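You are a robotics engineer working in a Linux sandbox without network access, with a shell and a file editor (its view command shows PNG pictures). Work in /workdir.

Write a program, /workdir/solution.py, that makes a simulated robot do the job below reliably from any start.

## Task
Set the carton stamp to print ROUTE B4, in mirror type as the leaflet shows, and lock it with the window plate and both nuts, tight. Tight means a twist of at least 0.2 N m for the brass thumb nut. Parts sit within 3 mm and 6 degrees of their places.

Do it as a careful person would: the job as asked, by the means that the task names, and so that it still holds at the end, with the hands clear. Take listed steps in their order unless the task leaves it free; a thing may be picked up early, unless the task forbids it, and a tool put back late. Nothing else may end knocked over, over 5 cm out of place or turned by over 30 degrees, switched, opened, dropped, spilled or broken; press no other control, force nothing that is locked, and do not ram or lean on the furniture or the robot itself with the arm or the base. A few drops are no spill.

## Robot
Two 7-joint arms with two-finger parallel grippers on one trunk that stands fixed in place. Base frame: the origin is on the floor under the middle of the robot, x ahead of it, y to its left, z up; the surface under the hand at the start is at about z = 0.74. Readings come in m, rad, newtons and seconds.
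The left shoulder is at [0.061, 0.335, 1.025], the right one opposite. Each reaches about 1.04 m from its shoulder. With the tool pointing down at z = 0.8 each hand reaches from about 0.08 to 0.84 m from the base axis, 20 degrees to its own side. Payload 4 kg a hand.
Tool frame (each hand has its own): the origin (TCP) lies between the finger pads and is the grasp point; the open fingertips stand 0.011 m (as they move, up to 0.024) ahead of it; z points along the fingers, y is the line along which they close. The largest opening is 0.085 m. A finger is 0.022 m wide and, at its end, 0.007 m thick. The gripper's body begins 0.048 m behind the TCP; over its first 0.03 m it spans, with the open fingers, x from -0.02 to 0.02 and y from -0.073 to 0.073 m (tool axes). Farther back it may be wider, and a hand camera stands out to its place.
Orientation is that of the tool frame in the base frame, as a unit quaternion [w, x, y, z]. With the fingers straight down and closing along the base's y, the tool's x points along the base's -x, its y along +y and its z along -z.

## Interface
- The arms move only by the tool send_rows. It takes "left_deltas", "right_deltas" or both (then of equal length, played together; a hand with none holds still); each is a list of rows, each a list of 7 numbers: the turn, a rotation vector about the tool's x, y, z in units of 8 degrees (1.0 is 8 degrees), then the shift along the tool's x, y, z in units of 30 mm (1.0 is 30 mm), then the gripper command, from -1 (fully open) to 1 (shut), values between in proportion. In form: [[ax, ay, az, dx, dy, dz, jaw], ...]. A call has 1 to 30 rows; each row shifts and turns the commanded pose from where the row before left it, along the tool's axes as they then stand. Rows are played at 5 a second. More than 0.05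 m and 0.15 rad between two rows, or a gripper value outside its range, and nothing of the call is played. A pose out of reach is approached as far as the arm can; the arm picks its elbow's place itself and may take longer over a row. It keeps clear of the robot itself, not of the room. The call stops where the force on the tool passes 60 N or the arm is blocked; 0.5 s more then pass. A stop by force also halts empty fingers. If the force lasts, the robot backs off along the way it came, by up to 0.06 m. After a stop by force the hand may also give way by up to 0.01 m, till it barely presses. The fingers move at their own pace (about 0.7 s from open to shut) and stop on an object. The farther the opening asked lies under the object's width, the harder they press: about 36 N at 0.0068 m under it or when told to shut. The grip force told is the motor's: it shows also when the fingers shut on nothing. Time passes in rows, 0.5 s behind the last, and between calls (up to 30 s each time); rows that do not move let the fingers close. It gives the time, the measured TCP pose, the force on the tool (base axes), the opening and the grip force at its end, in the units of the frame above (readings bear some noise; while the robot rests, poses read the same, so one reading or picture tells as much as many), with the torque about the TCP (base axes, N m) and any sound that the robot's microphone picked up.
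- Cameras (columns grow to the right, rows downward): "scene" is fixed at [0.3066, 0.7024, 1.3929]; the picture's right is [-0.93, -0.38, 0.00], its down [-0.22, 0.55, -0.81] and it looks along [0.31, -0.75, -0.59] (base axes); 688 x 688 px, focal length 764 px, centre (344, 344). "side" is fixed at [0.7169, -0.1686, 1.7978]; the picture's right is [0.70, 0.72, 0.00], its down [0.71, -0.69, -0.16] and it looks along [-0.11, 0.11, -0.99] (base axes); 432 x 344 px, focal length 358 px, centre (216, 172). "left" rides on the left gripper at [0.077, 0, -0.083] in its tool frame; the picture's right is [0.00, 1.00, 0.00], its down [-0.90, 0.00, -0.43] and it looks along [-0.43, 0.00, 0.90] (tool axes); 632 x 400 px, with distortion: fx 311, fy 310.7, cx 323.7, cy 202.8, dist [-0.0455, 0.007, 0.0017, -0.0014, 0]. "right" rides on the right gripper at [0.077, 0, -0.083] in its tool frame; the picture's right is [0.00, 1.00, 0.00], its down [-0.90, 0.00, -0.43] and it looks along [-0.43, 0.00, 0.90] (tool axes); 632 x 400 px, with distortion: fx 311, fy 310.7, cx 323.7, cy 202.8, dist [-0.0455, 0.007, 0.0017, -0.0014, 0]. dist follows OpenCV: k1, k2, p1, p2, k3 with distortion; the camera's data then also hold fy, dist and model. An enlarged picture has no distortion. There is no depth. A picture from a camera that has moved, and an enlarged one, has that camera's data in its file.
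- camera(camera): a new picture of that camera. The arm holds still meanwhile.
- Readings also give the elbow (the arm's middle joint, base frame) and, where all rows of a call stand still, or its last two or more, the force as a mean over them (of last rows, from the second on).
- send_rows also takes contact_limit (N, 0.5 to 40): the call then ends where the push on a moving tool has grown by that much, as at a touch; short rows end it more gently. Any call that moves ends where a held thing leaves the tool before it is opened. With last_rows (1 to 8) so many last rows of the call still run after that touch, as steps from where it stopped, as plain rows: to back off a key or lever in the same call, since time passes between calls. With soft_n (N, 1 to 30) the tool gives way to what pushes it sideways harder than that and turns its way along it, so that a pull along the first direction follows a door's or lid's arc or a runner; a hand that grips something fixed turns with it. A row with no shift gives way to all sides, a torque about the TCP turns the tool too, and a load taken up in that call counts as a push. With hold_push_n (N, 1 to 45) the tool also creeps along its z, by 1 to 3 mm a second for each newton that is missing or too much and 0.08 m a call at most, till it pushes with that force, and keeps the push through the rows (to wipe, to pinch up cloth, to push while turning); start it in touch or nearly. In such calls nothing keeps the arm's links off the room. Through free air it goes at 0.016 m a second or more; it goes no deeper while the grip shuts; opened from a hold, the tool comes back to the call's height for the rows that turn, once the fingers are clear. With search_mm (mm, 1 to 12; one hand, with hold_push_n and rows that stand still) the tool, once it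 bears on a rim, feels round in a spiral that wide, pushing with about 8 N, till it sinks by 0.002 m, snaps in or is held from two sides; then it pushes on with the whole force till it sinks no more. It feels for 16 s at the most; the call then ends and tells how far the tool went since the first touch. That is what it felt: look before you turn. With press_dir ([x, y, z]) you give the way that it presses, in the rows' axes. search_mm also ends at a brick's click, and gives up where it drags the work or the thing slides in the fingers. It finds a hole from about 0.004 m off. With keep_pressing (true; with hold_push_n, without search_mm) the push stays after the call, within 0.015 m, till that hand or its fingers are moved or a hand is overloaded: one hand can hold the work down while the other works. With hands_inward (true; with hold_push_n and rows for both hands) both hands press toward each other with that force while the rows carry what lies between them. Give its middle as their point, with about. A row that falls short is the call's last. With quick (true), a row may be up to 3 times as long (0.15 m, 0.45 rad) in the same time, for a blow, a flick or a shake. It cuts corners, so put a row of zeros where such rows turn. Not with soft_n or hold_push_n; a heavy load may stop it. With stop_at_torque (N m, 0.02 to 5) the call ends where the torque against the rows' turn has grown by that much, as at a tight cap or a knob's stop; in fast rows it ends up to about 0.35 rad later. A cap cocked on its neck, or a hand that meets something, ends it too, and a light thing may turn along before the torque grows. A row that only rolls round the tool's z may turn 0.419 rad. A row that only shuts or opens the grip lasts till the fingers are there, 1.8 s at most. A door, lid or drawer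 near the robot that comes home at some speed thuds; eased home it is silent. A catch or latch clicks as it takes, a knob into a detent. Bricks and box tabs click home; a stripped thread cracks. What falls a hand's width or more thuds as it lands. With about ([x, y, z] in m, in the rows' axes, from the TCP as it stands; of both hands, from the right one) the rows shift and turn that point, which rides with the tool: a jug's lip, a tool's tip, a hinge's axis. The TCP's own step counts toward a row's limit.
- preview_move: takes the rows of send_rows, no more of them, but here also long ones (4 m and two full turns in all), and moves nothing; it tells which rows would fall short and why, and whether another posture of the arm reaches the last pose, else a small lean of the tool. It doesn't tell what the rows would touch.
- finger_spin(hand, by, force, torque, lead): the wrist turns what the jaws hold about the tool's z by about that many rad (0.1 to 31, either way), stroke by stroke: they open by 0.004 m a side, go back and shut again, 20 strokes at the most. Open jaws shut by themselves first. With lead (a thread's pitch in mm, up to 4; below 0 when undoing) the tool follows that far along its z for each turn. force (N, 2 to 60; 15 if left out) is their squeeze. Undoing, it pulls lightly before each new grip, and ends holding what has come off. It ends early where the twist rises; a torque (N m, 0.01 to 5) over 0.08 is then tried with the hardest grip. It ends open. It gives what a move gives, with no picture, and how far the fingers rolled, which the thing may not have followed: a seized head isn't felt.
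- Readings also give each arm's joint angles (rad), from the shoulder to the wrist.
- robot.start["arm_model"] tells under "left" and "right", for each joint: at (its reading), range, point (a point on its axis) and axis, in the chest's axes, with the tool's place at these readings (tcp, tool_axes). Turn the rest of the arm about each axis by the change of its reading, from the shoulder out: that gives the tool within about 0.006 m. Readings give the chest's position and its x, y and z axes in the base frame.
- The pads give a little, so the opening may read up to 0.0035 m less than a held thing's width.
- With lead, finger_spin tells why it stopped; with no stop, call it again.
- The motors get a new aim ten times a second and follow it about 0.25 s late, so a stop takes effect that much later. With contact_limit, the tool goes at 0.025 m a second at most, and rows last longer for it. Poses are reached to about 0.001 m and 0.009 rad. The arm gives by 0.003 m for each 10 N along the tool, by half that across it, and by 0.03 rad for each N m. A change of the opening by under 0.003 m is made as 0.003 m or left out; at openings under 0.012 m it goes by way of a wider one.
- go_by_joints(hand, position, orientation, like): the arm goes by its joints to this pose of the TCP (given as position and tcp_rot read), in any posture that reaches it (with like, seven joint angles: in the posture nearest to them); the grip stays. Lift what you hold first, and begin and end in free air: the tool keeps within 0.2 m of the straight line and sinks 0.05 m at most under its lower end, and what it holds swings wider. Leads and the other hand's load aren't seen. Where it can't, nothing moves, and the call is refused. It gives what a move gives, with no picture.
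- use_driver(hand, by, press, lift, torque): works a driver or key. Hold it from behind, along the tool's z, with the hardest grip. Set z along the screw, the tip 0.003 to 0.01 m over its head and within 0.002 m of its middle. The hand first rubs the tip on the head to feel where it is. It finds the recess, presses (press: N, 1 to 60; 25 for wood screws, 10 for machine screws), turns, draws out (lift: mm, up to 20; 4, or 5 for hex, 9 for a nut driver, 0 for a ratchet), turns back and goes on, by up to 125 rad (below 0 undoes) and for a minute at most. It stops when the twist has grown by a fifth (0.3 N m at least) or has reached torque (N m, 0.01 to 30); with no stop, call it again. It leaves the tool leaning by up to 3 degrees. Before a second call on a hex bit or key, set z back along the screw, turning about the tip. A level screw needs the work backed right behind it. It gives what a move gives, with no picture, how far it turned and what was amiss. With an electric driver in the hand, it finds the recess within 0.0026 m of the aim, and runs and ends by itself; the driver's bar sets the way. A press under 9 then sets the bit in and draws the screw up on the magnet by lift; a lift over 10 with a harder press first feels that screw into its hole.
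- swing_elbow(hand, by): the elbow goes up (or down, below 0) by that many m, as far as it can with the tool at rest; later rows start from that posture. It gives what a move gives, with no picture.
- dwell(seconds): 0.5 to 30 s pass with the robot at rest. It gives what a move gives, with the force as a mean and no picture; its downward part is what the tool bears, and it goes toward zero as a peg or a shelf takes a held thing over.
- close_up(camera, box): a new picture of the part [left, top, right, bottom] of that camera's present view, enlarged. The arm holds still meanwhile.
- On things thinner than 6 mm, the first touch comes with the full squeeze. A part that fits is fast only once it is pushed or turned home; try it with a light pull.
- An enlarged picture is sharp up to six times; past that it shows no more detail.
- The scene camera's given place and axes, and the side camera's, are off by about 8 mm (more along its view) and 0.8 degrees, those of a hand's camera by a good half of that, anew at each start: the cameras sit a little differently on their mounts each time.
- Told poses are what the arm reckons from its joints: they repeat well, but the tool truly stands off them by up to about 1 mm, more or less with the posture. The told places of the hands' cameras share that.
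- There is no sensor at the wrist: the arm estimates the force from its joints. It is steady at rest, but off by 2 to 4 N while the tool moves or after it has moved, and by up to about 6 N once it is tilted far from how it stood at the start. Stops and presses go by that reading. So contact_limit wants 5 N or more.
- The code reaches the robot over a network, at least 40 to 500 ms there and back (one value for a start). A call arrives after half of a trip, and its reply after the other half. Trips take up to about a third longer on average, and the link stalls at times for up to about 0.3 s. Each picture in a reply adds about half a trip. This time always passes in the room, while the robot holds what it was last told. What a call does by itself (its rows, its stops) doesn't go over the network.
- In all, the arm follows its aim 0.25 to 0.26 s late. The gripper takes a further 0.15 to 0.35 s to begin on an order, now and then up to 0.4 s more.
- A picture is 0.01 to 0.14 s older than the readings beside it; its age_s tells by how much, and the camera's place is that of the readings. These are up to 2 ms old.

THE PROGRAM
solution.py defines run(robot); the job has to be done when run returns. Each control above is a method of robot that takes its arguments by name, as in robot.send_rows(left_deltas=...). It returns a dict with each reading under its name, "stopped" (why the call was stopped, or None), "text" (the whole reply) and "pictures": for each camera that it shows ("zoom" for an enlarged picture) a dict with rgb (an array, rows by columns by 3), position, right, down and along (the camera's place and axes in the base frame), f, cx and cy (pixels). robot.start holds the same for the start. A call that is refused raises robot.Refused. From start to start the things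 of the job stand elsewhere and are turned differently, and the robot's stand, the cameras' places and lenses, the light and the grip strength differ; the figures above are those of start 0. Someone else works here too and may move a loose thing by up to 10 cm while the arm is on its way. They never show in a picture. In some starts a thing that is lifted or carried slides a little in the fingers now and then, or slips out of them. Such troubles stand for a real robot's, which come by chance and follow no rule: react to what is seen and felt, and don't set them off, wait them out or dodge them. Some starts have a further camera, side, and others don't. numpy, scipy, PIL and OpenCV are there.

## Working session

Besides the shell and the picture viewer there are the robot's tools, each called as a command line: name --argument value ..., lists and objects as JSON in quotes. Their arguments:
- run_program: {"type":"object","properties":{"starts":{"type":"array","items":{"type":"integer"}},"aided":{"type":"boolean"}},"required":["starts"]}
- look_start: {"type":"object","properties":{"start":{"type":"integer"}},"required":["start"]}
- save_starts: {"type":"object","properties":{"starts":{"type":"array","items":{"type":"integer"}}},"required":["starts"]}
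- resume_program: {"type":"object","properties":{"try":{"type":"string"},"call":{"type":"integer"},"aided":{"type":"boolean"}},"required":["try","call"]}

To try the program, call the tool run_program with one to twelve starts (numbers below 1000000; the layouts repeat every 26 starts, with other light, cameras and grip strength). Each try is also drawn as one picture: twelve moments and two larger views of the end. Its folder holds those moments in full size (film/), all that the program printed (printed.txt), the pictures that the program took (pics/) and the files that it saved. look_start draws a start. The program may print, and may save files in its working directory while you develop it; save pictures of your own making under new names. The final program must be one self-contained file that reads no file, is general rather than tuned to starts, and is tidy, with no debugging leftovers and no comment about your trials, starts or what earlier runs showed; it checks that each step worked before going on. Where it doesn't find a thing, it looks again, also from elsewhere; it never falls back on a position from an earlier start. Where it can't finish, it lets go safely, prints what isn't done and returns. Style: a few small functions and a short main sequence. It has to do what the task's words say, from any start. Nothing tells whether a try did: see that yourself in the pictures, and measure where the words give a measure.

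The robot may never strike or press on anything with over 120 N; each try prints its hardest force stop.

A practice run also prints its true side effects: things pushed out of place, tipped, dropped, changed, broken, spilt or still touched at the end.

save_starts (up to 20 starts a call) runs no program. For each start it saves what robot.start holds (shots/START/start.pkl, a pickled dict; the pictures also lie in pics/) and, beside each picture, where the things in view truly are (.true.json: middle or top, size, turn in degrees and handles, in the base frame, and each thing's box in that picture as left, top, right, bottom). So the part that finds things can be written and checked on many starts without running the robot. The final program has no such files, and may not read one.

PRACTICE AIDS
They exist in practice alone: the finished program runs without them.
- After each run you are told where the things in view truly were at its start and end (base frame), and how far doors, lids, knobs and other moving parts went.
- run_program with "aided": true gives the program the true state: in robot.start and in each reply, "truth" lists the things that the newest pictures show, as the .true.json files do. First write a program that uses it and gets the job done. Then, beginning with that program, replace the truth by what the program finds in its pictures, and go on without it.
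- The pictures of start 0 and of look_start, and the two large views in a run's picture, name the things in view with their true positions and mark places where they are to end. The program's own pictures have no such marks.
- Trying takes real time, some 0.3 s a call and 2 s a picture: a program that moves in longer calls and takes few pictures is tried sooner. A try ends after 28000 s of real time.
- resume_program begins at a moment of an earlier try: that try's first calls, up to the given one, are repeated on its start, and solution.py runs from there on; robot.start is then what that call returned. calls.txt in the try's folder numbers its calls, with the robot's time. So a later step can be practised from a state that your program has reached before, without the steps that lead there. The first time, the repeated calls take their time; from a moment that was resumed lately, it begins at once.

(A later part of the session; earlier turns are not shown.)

```bash
cd /workdir && ls && cat build.sh && wc -l src/*.py && cat src/a_geometry.py src/b_vision.py
```

```text
CAL.pkl
E.pkl
G.pkl
a.txt
b.txt
body.py
build.sh
calls.py
data.py
dev.txt
dump.py
dv.sh
e0.npy
e1.py
fing.pkl
kin.py
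lay.py
lib0.py
lib1.py
m.png
meas.py
mkexp.py
mont.py
p1.py
p2.py
p3.py
p4.py
pics
runs
shots
show.py
solution.py
src
start0
sub.py
t1.py
t10.py
t11.py
t2.py
t20.py
t21.py
t22.py
t23.py
t24.py
t25.py
t26.py
t27.py
t28.py
t29.py
t3.py
t30.py
t31.py
t32.py
t4.py
t5.py
t6.py
t7.py
t8.py
t9.py
tmp
v1.py
v2.py
v3.py
v4.py
#!/bin/sh
cd /workdir; cat src/[a-y]_*.py > solution.py; [ "$1" = final ] || cat src/z_dev.py >> solution.py; python -m py_compile solution.py; rm -rf __pycache__; wc -l solution.py
  126 src/a_geometry.py
  186 src/b_vision.py
  197 src/c_find.py
  198 src/d_hand.py
  283 src/e_plan.py
  390 src/f_job.py
   63 src/z_dev.py
 1443 total
"""Sets the carton stamp to print ROUTE B4 and locks it with the window plate and two nuts.

Lengths are in m. A pose is a 4 x 4 matrix in the base frame. A loose thing has its origin
in the middle of its underside, the stamp in the middle of its top.
"""
import contextlib
import functools
import itertools
import re
from dataclasses import dataclass

import cv2
import numpy as np
from numpy.linalg import inv, norm
from scipy.optimize import least_squares
from scipy.spatial import ConvexHull
from scipy.spatial.transform import Rotation

TEXT = 'ROUTEB4'
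TABLE, STAMP_TOP, PLATE_REST = 0.74, 0.824, 0.754
POCKET_PITCH, POCKET_DEPTH, STUD_X, STUD_TOP = 0.021, 0.010, 0.112, 0.016
PLATE_SEAT, NUT_SEAT, THREAD_PITCH, TIGHT = 0.002, 0.008, 1.25, 0.35
WALL, TABLE_EDGE = 0.60, 0.44  # So far to the right of the stamp, and in front of it.
UP = np.array([0.0, 0.0, 1.0])
DOWN = np.diag([-1.0, 1.0, -1.0, 1.0])


class Failed(Exception):
    """A step could not be done."""


class Lost(Exception):
    """The thing has slipped out of the fingers."""


# ---------------------------------------------------------------- geometry

def unit(v):
    return v / np.maximum(norm(v, axis=-1, keepdims=True), 1e-12)


def pose(position=(0, 0, 0), turn=(0, 0, 0)):
    T = np.eye(4)
    T[:3, :3], T[:3, 3] = cv2.Rodrigues(np.array(turn, float))[0], position
    return T


def shift(x=0.0, y=0.0, z=0.0):
    return pose((x, y, z))


def spin(axis, degrees):
    return pose(turn=np.radians(degrees) * np.eye(3)['xyz'.index(axis)])


def tool(position, yaw=0.0, tilt=0.0):
    """Fingers down. At yaw 0 the camera is on the robot's side; tilt lifts the camera."""
    return pose(position) @ spin('z', yaw) @ DOWN @ spin('y', tilt)


def rotvec(T):
    return Rotation.from_matrix(T[:3, :3]).as_rotvec()


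def apply(T, points):
    return np.asarray(points) @ T[:3, :3].T + T[:3, 3]


def gap(A, B):
    """Distance and angle in degrees between two poses."""
    return norm(A[:3, 3] - B[:3, 3]), np.degrees(norm(rotvec(inv(A) @ B)))


def slant(T):
    """Degrees between the pose's z axis and the upright."""
    return np.degrees(np.arccos(np.clip(T[2, 2], -1, 1)))


def ruler(half, step):
    return np.arange(-round(half / step), round(half / step) + 1) * step


def grid(xs, ys, zs=(0.0,)):
    return np.stack(np.meshgrid(xs, ys, zs, indexing='ij'), -1)


def box(half_x, half_y, low, high, T=np.eye(4)):
    """The eight corners of a box."""
    return apply(T, grid((-half_x, half_x), (-half_y, half_y), (low, high)).reshape(8, 3))


SHAPES = {
    'block': np.array([box(0.009, 0.015, 0, 0.012), box(0.009, 0.01, 0.012, 0.032), box(0.0085, 0.0097, 0.032, 0.036)]),
    'nut': np.array([box(radius, 0.268 * radius, low, high, spin('z', angle)) for angle in range(0, 180, 30)
                     for radius, low, high in ((0.0088, 0, 0.003), (0.0126, 0.003, 0.013))]),
    'plate': np.array([box(0.0275, 0.023, 0, 0.006, shift(x)) for x in (0.1005, -0.1005)]
                      + [box(0.073, 0.0059, 0, 0.006, shift(y=y)) for y in (0.0171, -0.0171)]),
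}


def kind_of(name):
    return name if name in SHAPES else 'block'


@dataclass(eq=False)
class Thing:
    """A block, named after its type if that is known, a nut or the plate."""
    name: str
    pose: np.ndarray
    fallen: bool = False
    placed: bool = False
    front_known: bool = False

    @property
    def kind(self):
        return kind_of(self.name)

    @property
    def corners(self):
        return apply(self.pose, SHAPES[self.kind])

    @property
    def middle(self):
        return apply(self.pose, SHAPES[self.kind][..., 2].max() / 2 * UP)


# ---------------------------------------------------------------- pictures

def orange(rgb):
    return rgb[..., 0] - rgb[..., 1]


def yellow(rgb):
    return rgb[..., 1] - rgb[..., 2]


def blue(rgb):
    return rgb[..., 2] - rgb[..., 0]


def navy(rgb):
    return 0.5 * rgb[..., 2] - rgb[..., 0]


def brown(rgb):
    return -rgb[..., 2]


def tint(rgb):
    return np.minimum(abs(blue(rgb)) / (rgb.mean(-1) + 0.1), 0.4)


def woody(rgb):
    return -blue(rgb) > 0.2 * rgb[..., 0] + 0.04


def shows(rgb, what, creamy=0.05):
    """Where the colour is that of a block's rubber pad, or of a whole block, a nut or the plate."""
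    level, warm = rgb.mean(-1) + 0.05, -blue(rgb)
    hue = orange(rgb) / np.maximum(warm, 1e-3)
    pad = (orange(rgb) > 0.2) & (hue > 0.53) & (hue < 0.85)
    beige = (yellow(rgb) > creamy * level) & (warm < 0.35 * level) & (hue < 0.42) & (hue > -0.3) & (level > 0.4)
    brass = (warm > 0.52 * rgb[..., 0] + 0.04) & (hue < 0.4)
    return {'pad': pad, 'block': pad | beige, 'nut': brass, 'plate': warm < -0.5 * level}[what]


class View:
    """A picture, balanced so that the table is about white, with the pose of its camera."""

    def __init__(self, picture, white, correction):
        self.rgb = cv2.GaussianBlur((picture['rgb'] / white).astype(np.float32), (0, 0), 0.8)
        self.pose = pose(picture['position'])
        self.pose[:3, :3] = np.c_[picture['right'], picture['down'], picture['along']]
        self.pose = self.pose @ correction
        self.f, self.centre = picture['f'], np.array([picture['cx'], picture['cy']]) - 0.5

    def sample(self, points):
        """The colours at these points; nan outside the picture."""
        p = apply(inv(self.pose), points)
        pixels = (p[..., :2] / np.maximum(p[..., 2:], 1e-3) * self.f + self.centre).astype(np.float32)
        colours = cv2.remap(self.rgb, pixels.reshape(len(p), -1, 2), None, cv2.INTER_LINEAR,
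                            borderValue=(np.nan,) * 3)
        return colours.reshape(p.shape)

    def patch(self, T, half_x, half_y, step, outside=1.0):
        """The xy plane of T as seen square on, with the points that it shows."""
        points = apply(T, grid(ruler(half_x, step), ruler(half_y, step))[:, :, 0])
        return np.nan_to_num(self.sample(points), nan=outside), points


def match(view, T, templates, step, colour, reach, yaws):
    """Score, name and pose of the template that best fits the xy plane of T, turned and shifted."""
    best = -1.0, None, T
    size = next(iter(templates.values())).shape
    half = (np.array(size) - 1) // 2
    for yaw in yaws:
        turned = T @ spin('z', yaw)
        rgb, points = view.patch(turned, *(half * step + reach), step)
        image = colour(rgb)
        variance = cv2.blur(image * image, size[::-1]) - cv2.blur(image, size[::-1]) ** 2
        contrast = np.sqrt(variance[half[0]:-half[0], half[1]:-half[1]] + 0.03 ** 2)
        for name, template in templates.items():
            scores = cv2.matchTemplate(image, template, cv2.TM_CCORR) / contrast
            i, j = np.unravel_index(scores.argmax(), scores.shape)
            if scores[i, j] > best[0]:
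                best = scores[i, j], name, pose(points[i + half[0], j + half[1]], rotvec(turned))
    return best


def template(image):
    return ((image - image.mean()) / image.std() / image.size).astype(np.float32)


def rectangle(half_x, half_y, low, high, x=0.0, inward=1, count=8):
    """An outline: rows of x, y, the way into the coloured side, and the wall's foot and top."""
    rows = []
    for k, side in itertools.product(np.linspace(-0.75, 0.75, count), (1, -1)):
        rows.append((x + side * half_x, k * half_y, -side * inward, 0, low, high))
        rows.append((x + k * half_x, side * half_y, 0, -side * inward, low, high))
    return np.array(rows)


def circle(radius, z, inward=1):
    return np.array([(radius * np.cos(a), radius * np.sin(a), -inward * np.cos(a), -inward * np.sin(a), z, z)
                     for a in np.radians(np.arange(0, 360, 10))])


def edges(view, T, outline, colour, reach):
    """Points of the outline, and for each the plane through the camera that holds its edge."""
    camera = inv(view.pose) @ T
    inward = np.c_[outline[:, 2:4], np.zeros(len(outline))]
    along = np.cross(inward, UP)
    wall_seen = ((inv(camera)[:2, 3] - outline[:, :2]) * outline[:, 2:4]).sum(1) < 0
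    points = np.c_[outline[:, :2], np.where(wall_seen, outline[:, 4], outline[:, 5])]
    steps = np.linspace(-reach, reach, 41)
    lines = points[:, None] + steps[:, None] * inward[:, None]
    profile = np.mean([colour(view.sample(apply(T, lines + k * along[:, None])))
                       for k in ruler(0.001, 0.0005)], 0)
    rise = np.nan_to_num(profile[:, 4:] - profile[:, :-4])
    peak = rise.argmax(1)
    weight = np.maximum(rise - 0.6 * rise.max(1, keepdims=True), 0) + 1e-9
    weight *= abs(np.arange(37) - peak[:, None]) < 8
    found = points + (weight @ steps[2:-2] / weight.sum(1))[:, None] * inward
    planes = unit(np.cross(apply(camera, found), along @ camera[:3, :3].T))
    clear = (rise.max(1) > 0.02) & (peak > 0) & (peak < 36) & np.isfinite(profile).all(1)
    return points[clear], planes[clear]


def solve(misses, spread, scale):
    """The robust least squares solution; spread tells how far each unknown may plausibly go."""
    spread = np.array(spread, float)
    free = spread > 0

    def full(x):
        values = np.zeros(len(spread))
        values[free] = x * spread[free]
        return values

    def residuals(x):
        miss = misses(full(x)) / scale
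        return np.r_[miss / (1 + miss * miss) ** 0.25, 0.5 * x]

    return full(least_squares(residuals, np.zeros(free.sum()), method='lm', diff_step=1e-4).x)


def fit(view, T, outline, colour, spread, reaches=(0.004, 0.002, 0.001)):
    """Moves T till the outline lies on the colour's edges; also gives the share that does."""
    for reach in reaches:
        points, planes = edges(view, T, outline, colour, reach)
        camera = inv(view.pose) @ T

        def misses(x):
            return (apply(camera @ pose(x[:3], x[3:]), points) * planes).sum(1)

        x = solve(misses, spread, reach / 6)
        T = T @ pose(x[:3], x[3:])
    return (abs(misses(x)) < 0.0005).sum() / len(outline), T


POCKETS = np.vstack([rectangle(0.0095, 0.0155, 0, 0, POCKET_PITCH * k, count=6) for k in range(-3, 4)])
ON_TABLE = (0.01, 0.01, 0, 0, 0, 0.2)


def find_stamp(view, near, reach, yaws):
    """The row of pockets: a coloured slot in the grey top of the stamp."""
    p = abs(grid(ruler(0.1, 0.002), ruler(0.022, 0.002))[:, :, 0])
    slot = (p[..., 0] < 0.0725) & (p[..., 1] < 0.0155)
    score, _, T = match(view, near, {'stamp': template(slot)}, 0.002, tint, reach, yaws)
    return score, T


def calibrate(views, stamp):
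    """The stamp's pose and the error in the camera's mount, from views of the pockets; or None."""
    seen = []
    for view in views:
        T = max((find_stamp(view, stamp @ shift(z=z), 0.03, range(-4, 5, 2)) for z in ruler(0.02, 0.004)),
                key=lambda found: found[0])[1]
        share, T = fit(view, T, POCKETS, brown, (0.01, 0.01, 0.01, 0.02, 0.02, 0.05), (0.006, 0.003, 0.001))
        if share > 0.5:
            seen.append((inv(view.pose), *edges(view, T, POCKETS, brown, 0.001)))
    if len(seen) < len(views) - 1:
        return None

    def misses(x):
        T, mount = stamp @ pose(x[:3], x[3:6]), inv(pose(x[6:9], x[9:]))
        return np.concatenate([(apply(mount @ camera @ T, points) * planes).sum(1)
                               for camera, points, planes in seen])

    x = solve(misses, (0.02, 0.02, 0, 0, 0, 0.05) + (0.003,) * 3 + (0.005,) * 3, 0.0005)
    return stamp @ pose(x[:3], x[3:6]), pose(x[6:9], x[9:])
```

```bash
cd /workdir && cat src/c_find.py src/d_hand.py
```

```text
# ---------------------------------------------------------------- finding things

GLYPHS = {  # The strokes of the mirrored type, in mm.
    'R': [(5.3, -7), (5.3, 7), (0.5, 7), (-1.8, 5), (-1.8, 2), (1, 0), (5.3, 0), (1, -1), (-4.5, -7.3)],
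    'O': [(5.9 * np.cos(a), 7 * np.sin(a)) for a in np.linspace(0, 2 * np.pi, 17)],
    'U': [(-5.7, 7), (-5.7, -3), (-3.5, -6.3), (0, -7), (3.5, -6.3), (5.7, -3), (5.7, 7)],
    'T': [(-6, 7), (6, 7), (0, 7), (0, -7)],
    'E': [(-3.5, 7), (3.6, 7), (3.6, 0), (-3.4, 0), (3.6, 0), (3.6, -7), (-3.8, -7)],
    'B': [(4.4, 0.3), (0, 0.3), (-2.5, 1.8), (-3, 4.5), (-1, 7), (4.4, 7), (4.4, -7), (-1, -7),
          (-3.8, -6), (-4.6, -3), (-2, 0)],
    '4': [(-2.6, -7), (-2.6, 7), (4.7, -1.8), (-4.5, -1.8)],
    '7': [(3, 7), (-3.5, 7), (2, -7)],
    '2': [(3.8, 5), (1, 7), (-1.8, 6), (-2.7, 2.8), (-1, -1), (3, -7), (-4.2, -7)],
    'A': [(-5.5, -7.3), (0, 6.8), (5.5, -7.3), (3, -2.3), (-3, -2.3)],
}
PAD = rectangle(0.0085, 0.0097, 0.032, 0.0336)
NUT = np.vstack([circle(0.0128, 0.013), circle(0.0042, 0.013, inward=-1)])
UPTURNED_NUT = np.vstack([circle(0.0128, 0.010), circle(0.0042, 0.013, inward=-1)])
PLATE = np.vstack([rectangle(0.128, 0.023, 0, 0.006, count=12),
                   rectangle(0.073, 0.01125, 0, 0.006, inward=-1, count=12)])


def type_face(strokes):
    image = np.zeros((245, 245), np.uint8)
    image[122 - 85:122 + 86, 122 - 97:122 + 98] = 255
    cv2.polylines(image, [np.int32(np.array(strokes)[:, ::-1] * 10 + 122)], False, 0, 36)
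    return template(cv2.resize(cv2.blur(image, (9, 9)), (49, 49), interpolation=cv2.INTER_AREA))


FACES = {name: type_face(strokes) for name, strokes in GLYPHS.items()}


def peaks(mask, blur, least):
    mass = cv2.GaussianBlur(mask.astype(np.float32), (0, 0), blur)
    return (mass > least) & (mass == cv2.dilate(mass, np.ones((3 * blur, 3 * blur))))


def spots(view, kind):
    """Places where the pad of an upright block, or a nut, seems to show."""
    what, height = ('pad', 0.034) if kind == 'block' else ('nut', 0.01)
    rgb, points = view.patch(shift(0.65, 0, TABLE + height), 0.4, 0.62, 0.002)
    on_wood = cv2.blur(woody(rgb).astype(np.float32), (27, 27)) > 0.6
    return points[peaks(shows(rgb, what), 4, 0.09) & ~on_wood]


def find_block(view, point, least=0.72):
    """The upright block whose top shows near this point, or None."""
    lift = shift(z=0.0348)
    T = match(view, shift(*point[:2], TABLE) @ lift, FACES, 0.0005, orange, 0.006, range(0, 360, 8))[2]
    for _ in range(2):
        T = fit(view, T @ inv(lift), PAD, orange, ON_TABLE, (0.002, 0.001))[1]
        score, name, T = match(view, T @ lift, FACES, 0.0005, orange, 0.001, (0, 90, 180, 270))
    share, T = fit(view, T @ inv(lift), PAD, orange, ON_TABLE, (0.002, 0.001))
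    return Thing(name, T) if score > least and share > 0.6 else None


def find_nut(view, point, least=0.72):
    """The nut that lies flat near this point, or None. Upside down, its collar stands above its rim."""
    radius = norm(grid(ruler(0.017, 0.0005), ruler(0.017, 0.0005))[:, :, 0], axis=-1)
    ring = {'nut': template((radius > 0.0042) & (radius < 0.0128))}
    score, _, T = match(view, shift(*point[:2], TABLE + 0.013), ring, 0.0005, yellow, 0.008, [0])
    (share, T), (other_share, other) = (
        fit(view, T @ shift(z=-0.013), outline, yellow, (0.01, 0.01, 0, 0, 0, 0), (0.002, 0.001))
        for outline in (NUT, UPTURNED_NUT))
    note('nut', score, share, other_share)
    if score < least or max(share, other_share) < 0.6:
        return None
    if other_share > share + 0.15:
        return Thing('nut', on_table('nut', other @ spin('x', 180)), fallen=True)
    return Thing('nut', T)


def find_plate(view, near, reach, yaws):
    p = abs(grid(ruler(0.14, 0.002), ruler(0.034, 0.002))[:, :, 0])
    shape = (p[..., 0] < 0.128) & (p[..., 1] < 0.023) & ((p[..., 0] > 0.073) | (p[..., 1] > 0.011))
    score, _, T = match(view, near @ shift(z=0.004), {'plate': template(shape)}, 0.002, blue, reach, yaws)
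    share, T = fit(view, T @ shift(z=-0.004), PLATE, navy, ON_TABLE)
    return Thing('plate', T) if score > 0.72 and share > 0.3 else None


def find_leaflet(view, stamp):
    """The leaflet's foot: a long step from shadow to white behind the stamp."""
    p = grid(ruler(0.22, 0.002), ruler(0.008, 0.002))[:, :, 0]
    step = {'leaflet': template(np.sign(p[..., 1]) * (abs(p[..., 0]) < 0.2))}
    behind = stamp @ shift(0, 0.22, TABLE - STAMP_TOP)
    score, _, T = match(view, behind, step, 0.002, lambda rgb: rgb[..., 2], 0.15, range(-10, 11))
    return score, T


def label_contrast(view, block):
    """How strongly a dark print stands out on the block's front."""
    face = view.sample(apply(block, grid(ruler(0.0065, 0.0003), [-0.01], 0.0215 + ruler(0.0065, 0.0003))))
    dark, light = np.percentile(face.mean(-1), (8, 75))
    return 1 - dark / light


def follow_nut(view, T):
    """The pose of a nut that may have gone up or down its stud from T."""
    share, now = max((fit(view, shift(z=z) @ T, NUT, yellow, (0, 0, 0.005, 0, 0, 0), (0.002, 0.001))
                      for z in (0.002, 0, -0.002, -0.004)), key=lambda found: found[0])
    note('follow', share, now[2, 3] * 1000 - 800)
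    return now if share > 0.3 else T


class Sketch:
    """A view's votes for a kind of thing, on the xy plane of T: 1 its colour, -1 another, 0 unknown."""

    def __init__(self, view, T, half, step, kind, stamp):
        rgb, self.points = view.patch(T, *half, step, outside=0)
        self.into, self.step = inv(T), step
        self.camera = apply(self.into, view.pose[:3, 3])
        # The stamp's top is itself a little creamy.
        creamy = np.where(self.cover([box(0.132, 0.028, -0.03, 0, stamp)]), 0.095, 0.05)
        rgb = cv2.GaussianBlur(rgb, (0, 0), 0.7)
        # Dark grey may be a finger or deep shade, which tell nothing.
        telling = rgb.mean(-1) > np.where(woody(rgb), 0.2, 0.35)
        self.votes = np.where(shows(rgb, kind, creamy), 1.0, -1.0 * telling)

    def cover(self, corners):
        """The part of the sketch that these boxes take up."""
        rays = apply(self.into, corners) - self.camera
        on_plane = (self.camera - rays * self.camera[2] / rays[..., 2:])[..., :2]
        mask = np.zeros(self.points.shape[:2], np.uint8)
        pixels = on_plane / self.step + (np.array(mask.shape) - 1) / 2
        for part in np.int32(pixels[..., ::-1] * 16).copy():
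            cv2.fillConvexPoly(mask, cv2.convexHull(part), 1, shift=4)
        return mask.view(bool)

    def contrast(self, corners):
        """2 where the boxes fill a patch of the colour exactly."""
        inside = self.cover(corners)
        rim = cv2.dilate(inside.view(np.uint8), np.ones((9, 9))).view(bool) & ~inside
        return sum(sign * self.votes[part].sum() / (abs(self.votes[part]).sum() + 0.1 * part.sum() + 1)
                   for sign, part in ((1, inside), (-1, rim)))


LIES = {'block': [spin('x', 0), spin('y', 90), spin('x', 104), spin('x', 180)],
        'nut': [spin('x', 0), spin('x', 90), spin('x', 180)],
        'plate': [spin('x', 0), spin('x', 90)]}


def on_table(kind, T):
    return shift(z=TABLE - apply(T, SHAPES[kind])[..., 2].min()) @ T


def find_stray(sketches, kind, point):
    """The thing near this point, however it lies, as it best fills its colour in all sketches; or None."""
    shape, random = SHAPES[kind], np.random.default_rng(0)
    middle = shape[..., 2].max() / 2 * UP
    radius = norm(shape - middle, axis=-1).max()

    def score(T):
        corners = apply(T, shape)
        sunk = max(TABLE - 0.001 - corners[..., 2].min(), 0)
        return sum(sketch.votes[sketch.cover(corners)].sum() for sketch in sketches) - sunk * 3e5

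    def climb(T, tries, step, free):
        best = score(T)
        for _ in range(tries):
            x = random.normal(0, step, 6) * (random.random(6) < 0.5)
            moved = shift(*apply(T, middle) + x[:3] * (1, 1, free)) @ pose(turn=x[5] / radius * UP)
            moved = moved @ pose(turn=rotvec(T)) @ pose(turn=free * x[3:] * (1 / 0.02, 1 / radius, 0)) @ pose(-middle)
            if (tried := score(moved)) > best:
                best, T = tried, moved
        return best, T

    def best_of(poses, free):
        for keep, tries, step in ((20, 50, 0.005), (6, 200, 0.002), (1, 300, 0.0008)):
            ranked = sorted((climb(T, tries, step, free) for T in poses), key=lambda found: -found[0])
            poses = [T for _, T in ranked[:keep]]
        return ranked[0]

    def about(centre, lies):
        return [pose(centre) @ spin('z', yaw) @ lie @ pose(-middle) for lie in lies for yaw in range(0, 360, 20)]

    point = apply(best_of(about(point, LIES[kind][:2]), 1)[1], middle)
    stable = [on_table(kind, T) for T in about(point, LIES[kind])]
    if kind == 'plate':
        stable += about((*point[:2], PLATE_REST + 0.003), LIES[kind][:1])
    stable_score, T = best_of(stable, 0)
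    leaning = [spin(axis, angle) for axis in 'xy' for angle in (45, 135)]
    free_score, free = best_of(about(point, LIES[kind] + leaning) + [T], 1)
    note('stray', kind, stable_score / max(free_score, 1), apply(free, middle), slant(free))
    fallen = slant(T) > 1
    if stable_score < 0.94 * free_score:
        T, fallen = free, True
    if kind == 'nut':
        T = T @ pose(turn=np.arctan2(-T[2, 0], T[2, 1]) * UP)
    if kind == 'plate' and slant(T) > 90:
        T = T @ pose(2 * middle) @ spin('x', 180)
    if kind == 'plate' and T[1, 0] > 0:
        T = T @ spin('z', 180)
    contrast = np.median([sketch.contrast(apply(T, shape)) for sketch in sketches])
    note('fallen', kind, contrast, apply(T, middle), slant(T))
    return Thing(kind, T, fallen) if contrast > 1.1 else None


# ---------------------------------------------------------------- the arms

MOUNT = pose((0.0769, 0, -0.0829)) @ spin('y', -25.5) @ spin('z', 90)
TOOL_LENGTH, REACH, TRAVEL_HEIGHT = 0.3095, 0.727, 0.93
HOME_JOINTS = (-0.4, 0.45, -0.5, 1.6, 0.25, 1.2, 0.9)


def fingertip(width):
    """How far the fingertips stand ahead of the TCP at this opening."""
    return np.sqrt(0.0575 ** 2 - (width / 2 - 0.0057) ** 2) - 0.033


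def raised(T):
    return shift(z=max(TRAVEL_HEIGHT - T[2, 3], 0)) @ T


def swing_and_twist(T):
    swing = unit(np.cross(-UP, T[:3, 2])) * np.arccos(np.clip(-T[2, 2], -1, 1))
    level = pose(turn=-swing) @ T @ DOWN
    return swing, np.arctan2(level[1, 0], level[0, 0])


def swung(position, swing, twist):
    return pose(position, swing) @ pose(turn=twist * UP) @ DOWN


def eased(T, most):
    """The tool pose T with its lean cut down to so many radians."""
    swing, twist = swing_and_twist(T)
    return swung(T[:3, 3], unit(swing) * min(norm(swing), most), twist)


class Hand:
    """One arm with its gripper and its camera."""

    def __init__(self, robot, name):
        self.robot, self.name, self.side = robot, name, 1 if name == 'left' else -1
        self.shoulder = np.array(robot.start['chest position']) + (0.06, 0.33 * self.side, 0)
        self.home = tool((0.42, 0.39 * self.side, 0.98), 90 * self.side)
        self.white = np.median(robot.start['pictures'][name]['rgb'].reshape(-1, 3), 0)
        self.correction, self.stamp, self.jaw = np.eye(4), None, -1.0
        self.offset, self.looks, self.load = np.zeros(3), 0, None
        self.read(robot.start)

    def read(self, reply):
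        w, x, y, z = reply[self.name + '_tcp_rot']
        self.at = pose(reply[self.name + '_position'] + self.offset, Rotation.from_quat([x, y, z, w]).as_rotvec())
        self.aim, self.calls, self.stopped = self.at, 0, reply.get('stopped') or ''
        self.width, self.joints = reply[self.name + '_grip_width'], reply[self.name + '_joint angles']
        self.elbow = reply[self.name + '_elbow']

    def wrist(self, T):
        return T[:3, 3] - TOOL_LENGTH * T[:3, 2] - self.shoulder

    def lean(self, T):
        """T, leaned away from the shoulder as far as is needed to reach it."""
        for _ in range(400):
            if norm(self.wrist(T)) <= REACH:
                break
            axis = unit(np.cross(T[:3, 2], T[:3, 3] - self.shoulder))
            T = T @ pose(turn=0.002 * axis @ T[:3, :3])
        return T

    def wrist_angles(self, T):
        """The last two joints' angles at T, with the elbow up and a little out."""
        length, out = norm(self.wrist(T)), unit(self.wrist(T))
        sag = np.arccos(np.clip((length ** 2 + 0.3143 ** 2 - 0.4208 ** 2) / (2 * length * 0.3143), -1, 1))
        elbow = UP + (0, 0.3 * self.side, 0)
        forearm = (out * np.cos(sag) - unit(elbow - out * (elbow @ out)) * np.sin(sag)) @ T[:3, :3]
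        return np.arccos(forearm[2]), -self.side * np.arctan2(forearm[1], forearm[0])

    def reaches(self, T, slack=0.0):
        """Whether the arm gets to T with its wrist at ease and clear of the other, parked hand."""
        hand = apply(T, [(0, 0, 0), (0, 0, -TOOL_LENGTH)])[:, :2]
        if norm(self.wrist(T)) > REACH + slack or norm(hand - self.home[:2, 3] * (1, -1), axis=1).min() < 0.25:
            return False
        bend, roll = self.wrist_angles(T)
        return 0.45 < bend < 1.9 and abs(roll) < 2.65

    def strain(self, T):
        """Grows as the tool leans, and as the last joint or the reach nears its end."""
        stretch = max(norm(self.wrist(T)) - REACH + 0.005, 0) / 0.005
        return (slant(T @ DOWN) / 28) ** 2 + (self.wrist_angles(T)[1] / 2.2) ** 4 + stretch ** 2

    def way_to(self, goal, step):
        """A straight way that turns the tool in the direction that its last joint allows."""
        (swing0, twist0), (swing1, twist1) = swing_and_twist(self.aim), swing_and_twist(goal)
        start, line, ways = self.aim[:3, 3], goal[:3, 3] - self.aim[:3, 3], []
        for twist in (twist1 - twist0 + np.pi) % (2 * np.pi) + np.array([-1, -3, 1]) * np.pi:
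            count = int(max(norm(line) / step, (abs(twist) + norm(swing1 - swing0)) / 0.12)) + 1
            way = [self.lean(swung(start + k * line, swing0 + k * (swing1 - swing0), twist0 + k * twist))
                   for k in np.arange(1, count + 1) / count]
            rolls = np.unwrap([self.joints[6]] + [self.wrist_angles(T)[1] for T in way])
            ways.append((abs(rolls[-1]), way))
        return min(ways, key=lambda option: option[0])[1]

    def mind_wall(self):
        """Raises an elbow that has swung out toward the wall."""
        wall = -0.48 if self.stamp is None else self.stamp[1, 3] - WALL
        if self.elbow[1] < wall + 0.115 and self.at[2, 3] > TRAVEL_HEIGHT - 0.06:
            with contextlib.suppress(self.robot.Refused):
                note('tuck', self.elbow)
                self.read(self.robot.swing_elbow(hand=self.name, by=0.15))
                note('tucked', self.elbow)

    def play(self, way, **options):
        """Sends the poses as rows; tells whether the tool got to the last one."""
        batch = 30 if options or self.side > 0 else 10
        for first in range(0, len(way), batch):
            self.mind_wall()
            poses, calls = [self.aim] + way[first:first + batch], self.calls + 1
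            steps = [inv(a) @ b for a, b in zip(poses, poses[1:])]
            rows = [np.r_[np.degrees(rotvec(d)) / 8, d[:3, 3] / 0.03, self.jaw].tolist() for d in steps]
            self.read(self.robot.send_rows(**{self.name + '_deltas': rows}, **options))
            if self.load and ('left the tool' in self.stopped or self.width < self.load.grasp.width - 0.004):
                raise Lost
            distance, angle = gap(poses[-1], self.at)
            if self.stopped or distance > 0.005 or angle > 1.7:
                return False
            # The readings scatter round the commanded pose, so they correct it only in part.
            off, weight = inv(poses[-1]) @ self.at, 1 / min(calls, 5)
            self.aim, self.calls = poses[-1] @ pose(weight * off[:3, 3], weight * rotvec(off)), calls
        return True

    def feel_to(self, goal, limit=8):
        """Goes slowly and stops at a touch."""
        return self.play(self.way_to(goal, 0.003), contact_limit=limit)

    def move(self, goal, step=0.035):
        for _ in range(3):
            way = self.way_to(goal, step)
            if self.play(way + way[-1:]):
                return
            if 'force' in self.stopped or 'blocked' in self.stopped:
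                break
        raise Failed(f'the {self.name} hand did not get where it was sent ({self.stopped or "out of reach"})')

    def rise(self):
        if self.aim[2, 3] < TRAVEL_HEIGHT - 0.005:
            self.move(raised(self.aim), 0.02)

    def travel(self, goal):
        """Up, across and down, unless the goal is at hand."""
        distance, angle = gap(self.at, goal)
        if distance > 0.01 or angle > 5:
            self.rise()
            self.move(raised(goal))
        if goal[2, 3] < TRAVEL_HEIGHT:
            self.move(goal, 0.02)

    def park(self):
        if gap(self.at, self.home)[0] > 0.01:
            self.travel(self.home)
        if abs(np.subtract(self.joints, HOME_JOINTS)).max() > 1.2:
            x, y, z, w = Rotation.from_matrix(self.home[:3, :3]).as_quat().tolist()
            with contextlib.suppress(self.robot.Refused):
                self.read(self.robot.go_by_joints(hand=self.name, position=self.home[:3, 3].tolist(),
                                                  orientation=[w, x, y, z], like=list(HOME_JOINTS)))

    def grip(self, width):
        jaw = float(np.clip(1 - 2 * width / 0.085, -1, 1))
        if jaw != self.jaw:
            self.jaw = jaw
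            self.play([self.aim] * 3)

    def release(self):
        """Opens a little and rises."""
        self.load = None
        if self.jaw == 1:
            self.grip(self.width + 0.008)
        self.rise()

    def spin(self, by, torque):
        """Turns the nut between the fingers; gives the angle, and the twist that stopped it or 0."""
        lead = THREAD_PITCH if by > 0 else -THREAD_PITCH
        reply = self.robot.finger_spin(hand=self.name, by=by, lead=lead, torque=torque)
        self.read(reply)
        self.jaw = 1 if reply[self.name + '_grasp_force'] > 5 else 1 - 2 * self.width / 0.085
        told = re.search(r'([\d.]+) N m', self.stopped)
        return reply['fingers rolled'], float(told[1]) if told else torque * ('twist' in self.stopped)

    def look(self, point=None, half=0.03):
        """The whole view, or an enlarged one of the surroundings of a point."""
        box = np.array([0, 0, 632, 400])
        if point is not None:
            p = apply(inv(self.at @ MOUNT @ self.correction), point + grid(*[(-half, half)] * 2).reshape(-1, 3))
            pixels = np.clip(311 * p[:, :2] / np.maximum(p[:, 2:], 0.01) + (323, 202), 0, (632, 400))
            size = np.clip(np.ptp(pixels, axis=0), (106, 68), (632, 400))
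            corner = np.clip((pixels.min(0) + pixels.max(0) - size) / 2, 0, (632, 400) - size)
            box = np.r_[corner, corner + size].astype(int)
        picture = self.robot.close_up(camera=self.name, box=box.tolist())['pictures']['zoom']
        # The tool's readings stand a little off the camera's; they are brought in line with those.
        self.looks += 1
        off = (picture['position'] - (self.at @ MOUNT)[:3, 3]) / min(self.looks, 10)
        self.offset, self.at, self.aim = self.offset + off, pose(off) @ self.at, pose(off) @ self.aim
        return View(picture, self.white, self.correction)
```

```bash
cd /workdir && cat src/e_plan.py
```

```text
# ---------------------------------------------------------------- room and grasps

def solid(T, half_x, half_y, top):
    """An obstacle: a box in the frame T that is open downward."""
    return inv(T), np.array([half_x, half_y, top])


def solids_of(thing):
    solids = []
    for corners in thing.corners:
        middle, size, angle = cv2.minAreaRect(np.float32(corners[:, :2] * 1000))
        T = shift(*np.divide(middle, 1000)) @ spin('z', angle)
        solids.append(solid(T, *np.divide(size, 2000), corners[:, 2].max()))
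    return solids


def solids_of_stamp(stamp):
    """The stamp in its cradle, and the wall beside it."""
    solids = [solid(stamp, 0.158, 0.045, -0.076), solid(stamp, 0.130, 0.026, 0),
              solid(stamp @ shift(WALL + 0.97), 1, 1, 1)]
    for side in (1, -1):
        solids += [solid(stamp @ shift(0.1155 * side), 0.026, 0.037, -0.018),
                   solid(stamp @ shift(STUD_X * side), 0.005, 0.005, STUD_TOP)]
    return solids


def clearances(points, solids):
    """For each point, about how far it is from the nearest solid; below 0 inside."""
    least = np.full(points.shape[:-1], np.inf)
    for into, size in solids:
        x, y, z = np.moveaxis(apply(into, points), -1, 0)
        least = np.minimum(least, np.maximum(np.maximum(abs(x) - size[0], abs(y) - size[1]), z - size[2]))
    return least


@functools.cache
def gripper_points(width):
    """Points on the fingers, their links, the body, the cameras and the wrist, in the tool frame."""
    h, t = width * 500, fingertip(width) * 1000
    profile = np.array([(20, 0, -48), (17, h - 1, t - 40), (11, h, t - 38), (11, h, t), (11, h + 7.5, t),
                        (11, h + 7.5, t - 6), (9, h + 14, t - 6.5), (14, h + 14, t - 39), (14, h + 32, t - 48),
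                        (14, 68, -72), (20, 68, -95), (19.5, 10, -75), (19.5, h + 3, t - 43), (19.5, 4, -55)])
    line = np.linspace(profile[:-1], profile[1:], 6).reshape(-1, 3)
    points = [line * (across, side, 1) for across in (-1, 0, 1) for side in (-1, 1)]
    for x0, x1, y, z0, z1 in [(-54, -30, 15, -122, -84), (65, 98, 22, -115, -83), (-38, 38, 38, -200, -102),
                              (38, 78, 46, -165, -139), (-46, 46, 46, -310, -200)]:
        points.append(grid(np.linspace(x0, x1, 4), np.linspace(-y, y, 4), np.linspace(z0, z1, 4)).reshape(-1, 3))
    return np.vstack(points) / 1000


@dataclass
class Grasp:
    """The tool's pose in a thing's frame as it closes, and once the pads have squared the thing."""
    closing: np.ndarray
    holding: np.ndarray
    width: float
    opening: float
    cost: float


def pinches(thing, middle, axis, width, depths, asides=(0,), tilts=range(-54, 55, 6), rolls=(0,), skews=(0,), cost=0):
    """Grasps across two faces, in mm and degrees. Both fingers reach the depth below the faces' middle."""
    up = thing.pose[2, :3]
    if abs(up @ axis) > 0.72:
        return
    down = unit(np.multiply(axis, up @ axis) - up)
    frame = pose(np.divide(middle, 1000))
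    frame[:3, :3] = np.c_[np.cross(axis, down), axis, down]
    # A nut is too small to be caught by the corner of a tilted finger.
    corner = 0 if thing.kind == 'nut' else 11
    for flip, depth, aside, tilt, roll in itertools.product((0, 180), depths, asides, tilts, rolls):
        tip = depth + width / 2 * abs(np.tan(np.radians(roll))) - corner * abs(np.sin(np.radians(tilt)))
        T = spin('z', flip) @ shift(aside / 1000, 0, tip / 1000) @ spin('x', roll) @ spin('y', tilt)
        T = T @ shift(z=-fingertip(width / 1000))
        poor = cost + (depths[0] - depth) / 2 + 1.5 * (aside / (max(map(abs, asides)) or 1)) ** 2 + abs(roll) / 4
        for skew, spare in itertools.product(skews, (13, 8)):
            opening = (width + spare + abs(skew) / 3) / 1000
            yield Grasp(frame @ spin('z', skew) @ T, frame @ T, width / 1000, opening,
                        poor + (spare < 10) + abs(skew) / 10)


def grasps(thing):
    """The grasps that can bring the thing to its place, others, and those for a tight spot."""
    X, Y, Z = np.eye(3)
    tight = dict(tilts=range(-48, 49, 12), rolls=(0, 12, -12), skews=(0, 15, -15, 30, -30), cost=3)
    if thing.kind == 'nut':
        head, axes = (0, 0, 8), [spin('z', angle)[:3, 0] for angle in range(0, 180, 15)]
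        yield [grasp for axis in axes for grasp in pinches(thing, head, axis, 25.5, (5, 1.5), tilts=(0,))]
        yield [grasp for axis in axes for grasp in
               pinches(thing, head, axis, 25.5, (5, 2, 0, -1.5), tilts=range(-60, 61, 6))]
        yield [*pinches(thing, head, X, 25.5, (4, 1), (0, 6, -6), **tight),
               *pinches(thing, (0, 0, 6.5), Z, 13, (4, 0), **tight)]
    elif thing.kind == 'plate':
        # A far plate is reached by rolling the tool.
        across = list(pinches(thing, (0, 0, 3), Y, 46, (6, 4.5, 3, 2), (0, 15, 30), (0, 8, 16, 24), range(-18, 19)))
        yield across

        def rails(asides, tilts, rolls):
            return [grasp for y in (17, -17) for grasp in
                    pinches(thing, (0, y, 3), Y, 12, (2, 0.5, -1), asides, tilts, rolls, cost=3)]

        yield across + rails((0,), (0, 12, 24), range(-24, 25, 4))
        upper, ends = 17 * np.sign(thing.pose[2, 1]), (0, 45, -45, 90, -90)
        yield [*rails((0, 30, -30), (16, 24, 32, 40), range(-16, 17, 2)),
               *pinches(thing, (0, 0, 3), Y, 46, (6, 2, 0), ends, tight['tilts'], range(-24, 25, 8), cost=3),
               *pinches(thing, (0, upper, 3), Z, 6, (8, 3), ends, tight['tilts'], range(-30, 31, 15), cost=3)]
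    else:
        head, foot, asides = (0, 0, 24), (0, 0, 6), (0, 3, -3, 6, -6)
        front = list(pinches(thing, head, Y, 20, (7, 3), asides))
        yield [grasp for grasp in front if slant(grasp.holding) > 148]
        faces = [(head, X, 18), (head, Y, 20), (foot, Y, 30), ((0, 0, 18), Z, 36)]
        yield front + [*pinches(thing, *faces[0], (7, 3), asides), *pinches(thing, *faces[0], (7, 3), skews=(15, -15)),
                       *(grasp for face in faces[2:] for grasp in pinches(thing, *face, (6, 3, 0), cost=2))]
        yield [grasp for face in faces for grasp in pinches(thing, *face, (4, -1), asides[:3], **tight)]


def snags(thing, grasp):
    """Whether the fingers would meet a block on their way down, or close on more than its two faces."""
    if thing.kind != 'block':
        return False
    way = np.multiply.outer((0, 0.008, 0.016), thing.pose[2:3, :3])
    points = np.vstack([*(apply(grasp.closing, gripper_points(grasp.opening)) + way),
                        apply(grasp.holding, gripper_points(grasp.width + 0.005))])[:, None]
    return np.maximum(SHAPES['block'].min(1) - points, points - SHAPES['block'].max(1)).max(-1).min() < 0.002


# Other ways than upright to set a fallen thing down, with their costs. A leaning thing drops flat.
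MAKESHIFTS = {'block': [(11, spin('y', 90)), (11, spin('y', -90))],
              'nut': [(1, spin('x', 30)), (1, spin('x', -30)), (12, spin('x', 90)), (12, spin('x', -90))],
              'plate': [(0, spin('x', 180))] + [(10, spin('x', angle)) for angle in (50, -50, 130, -130)]}


class Bench:
    """What is known of the things on the table."""

    def __init__(self):
        self.things, self.tried, self.trail = [], [], []
        self.stamp, self.rest, self.leaflet, self.leaflet_score = None, None, None, 0.6

    def named(self, name):
        return [thing for thing in self.things if thing.name == name and not thing.placed]

    def forget(self, thing):
        self.things = [other for other in self.things if other is not thing]

    def miss(self, thing, point=None):
        """Forgets a thing whose place is in doubt, but not where to look for it."""
        self.forget(thing)
        self.trail.append(thing.middle if point is None else point)

    def note(self, new):
        """Enters a sighting in place of what was known of that thing or of that spot."""
        for old in [old for old in self.things if not old.placed]:
            if norm(old.middle - new.middle) < 0.012 or old.name == new.name and new.name not in ('nut', 'block'):
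                self.forget(old)
        self.things.append(new)

    def solids(self, stamp, but=None):
        solids = solids_of_stamp(stamp)
        if self.leaflet is not None:
            solids.append(solid(self.leaflet @ spin('x', -28) @ shift(y=0.1), 0.215, 0.1, 0.33))
        if self.rest is not None:
            solids += [solid(self.rest @ shift(x), 0.007, 0.033, 0) for x in (0.086, -0.086)]
            solids.append(solid(self.rest, 0.086, 0.006, 0))
        return solids + [part for thing in self.things if thing is not but for part in solids_of(thing)]

    def in_sight(self, points, camera):
        rays = np.linspace(points, camera, 60)[2:40]
        return clearances(rays, self.solids(self.stamp)).min(0) > 0

    def sketch(self, view, T, half, step, kind):
        """A sketch without the things of that kind that are known already."""
        sketch = Sketch(view, T, half, step, kind, self.stamp)
        for thing in self.things:
            if thing.kind == kind:
                known = sketch.cover(thing.middle + 1.15 * (thing.corners - thing.middle))
                sketch.votes[known] = 0
        return sketch

    def portrait(self, view, point, half, kind):
        """A sketch that faces the camera; what known things hide does not count against the thing."""
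        sketch = self.sketch(view, pose(point, rotvec(view.pose)), (half, half), half / 45, kind)
        camera, rays = view.pose[:3, 3], sketch.points - view.pose[:3, 3]
        sketch.votes[(sketch.votes < 0) & ~self.in_sight(sketch.points, camera)] = 0
        if kind == 'nut':
            # Its flat faces look like wood, so that colour counts where the bare table lies behind.
            bare = self.in_sight(camera + rays * (TABLE - 0.01 - camera[2]) / rays[..., 2:], camera)
            sketch.votes[bare & woody(view.sample(sketch.points))] = 1
        return sketch

    def strays(self, view, kind):
        """Places where a view shows a kind's colour though no such thing is known there; the likeliest last."""
        sketch = self.sketch(view, shift(0.65, 0, TABLE + 0.008), (0.4, 0.6), 0.002, kind)
        blur, least = (20, 0.07) if kind == 'plate' else (4, 0.3)
        places = []
        for point in sketch.points[peaks(sketch.votes > 0, blur, least)]:
            ray = np.linspace(point, view.pose[:3, 3], 100)
            place = ray[np.flatnonzero(np.r_[True, clearances(ray[1:], self.solids(self.stamp)) < 0.005])[-1]]
            near = any(norm((place - point)[:2]) < 0.35 for point in self.trail)
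            x, y, _ = apply(inv(self.stamp), place)
            hidden = self.leaflet is not None and apply(inv(self.leaflet), place)[1] > 0
            if near and x < WALL - 0.05 and y > -TABLE_EDGE and not hidden:
                places.append(place)
        return sorted(places, key=lambda place: -norm(place - self.trail[-1]))

    def pose_cost(self, hand, T, grasp, solids, budget=np.inf):
        """Infinite where the hand would not reach or not fit; else higher the more awkward it is."""
        if not hand.reaches(T, 0.02) or not hand.reaches(hand.lean(raised(T)), 0.02):
            return np.inf
        cost = hand.strain(T)
        for width, least, ample in ((grasp.opening, 0.0015, 0.007), (grasp.width, 0.0005, 0.0035)):
            if cost > budget:
                return np.inf
            points = apply(hand.lean(T), gripper_points(width))
            if points[:, 2].min() < TABLE + 0.0005 or (room := clearances(points, solids).min()) < least:
                return np.inf
            cost += max(ample - room, 0) / 0.0013
        # Beyond the ground that the job's things stand on, the room is not known.
        hull = ConvexHull([thing.pose[:2, 3] for thing in self.things] + [T[:2, 3], (0.3, 0.4), (0.3, -0.4)])
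        astray = (points[points[:, 2] < 0.91, :2] @ hull.equations[:, :2].T + hull.equations[:, 2]).max()
        cost += 6 * sum(distance < 0.012 and angle < 25 for distance, angle in (gap(T, old) for old in self.tried))
        return cost + max(astray - 0.055, 0) / 0.01

    def free_spots(self, thing, facing):
        """Costs and poses for setting a thing down in front of the stamp, upright if that can be done."""
        solids, plate = self.solids(self.stamp, thing), thing.kind == 'plate'
        foot = (PLATE if plate else circle(0.01, 0))[:, [0, 1, 4]] @ self.stamp[:3, :3].T
        places = grid(np.arange(0.44, 0.6, 0.02), ruler(0.16, 0.02), [TABLE]).reshape(-1, 3)
        room = np.minimum(clearances(places[:, None] + foot, solids).min(1), 0.06)
        room -= 0.05 * norm(places[:, :2] - (0.52, 0), axis=1)
        best = [places[np.where(half, room, -1).argmax()] for half in (places[:, 1] > 0, places[:, 1] < 0)]
        lies = [(0, np.eye(4))]
        if thing.fallen:
            lies += MAKESHIFTS[thing.kind] + ([] if plate else [(30, pose(turn=rotvec(thing.pose)))])
        spots = []
        for place, (cost, lie), yaw in itertools.product(best, lies, range(0, 360, 180 if plate else 30)):
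            T = on_table(thing.kind, pose(place, rotvec(self.stamp)) @ spin('z', yaw) @ lie)
            # A lying thing is best stood up with its top toward the robot.
            cost += 2 + 2 * T[0, 2] if cost else gap(T, thing.pose if plate else facing)[1] / (20 if plate else 180)
            spots.append((cost, T))
        return spots

    def plan(self, hands, thing, places):
        """Hand, grasp and goal: one of places(hand) if a grasp suits both ends, else a free spot."""
        spots = [(6 + cost, T) for cost, T in self.free_spots(thing, places(hands[0])[0])]
        drop = shift(z=0.016 if thing.kind == 'plate' else 0)
        best, chosen = np.inf, None
        for rank, options in enumerate(grasps(thing)):
            final = rank == 0
            for hand in () if final and thing.fallen else hands:
                goals = [(0, T) for T in places(hand)] if final else spots
                solids, least = self.solids(hand.stamp, thing), min(cost for cost, _ in goals)
                for grasp in sorted(options, key=lambda option: option.cost):
                    if grasp.cost + least > best:
                        break
                    cost = grasp.cost
                    cost += self.pose_cost(hand, thing.pose @ grasp.closing, grasp, solids, best - least - cost)
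                    for extra, goal in goals if cost + least < best and not snags(thing, grasp) else ():
                        total = cost + extra
                        total += self.pose_cost(hand, drop @ goal @ grasp.holding, grasp, solids, best - total)
                        if total < best:
                            best, chosen = total, Load(hand, thing, grasp, thing.pose, goal, final)
            if best < (6, 20, np.inf)[rank]:
                break
        if chosen is None:
            self.miss(thing)
            raise Failed(f'no hand can get at {thing.name}')
        note('plan', thing.name, chosen.hand.name, chosen.final, best, chosen.grasp.width, slant(thing.pose @ chosen.grasp.closing @ DOWN), slant(chosen.goal), thing.middle)
        return chosen


@dataclass
class Load:
    """A thing to be carried to a goal; inside is its pose in the tool's frame once it is held."""
    hand: Hand
    thing: Thing
    grasp: Grasp
    origin: np.ndarray
    goal: np.ndarray
    final: bool
    inside: np.ndarray = None
```

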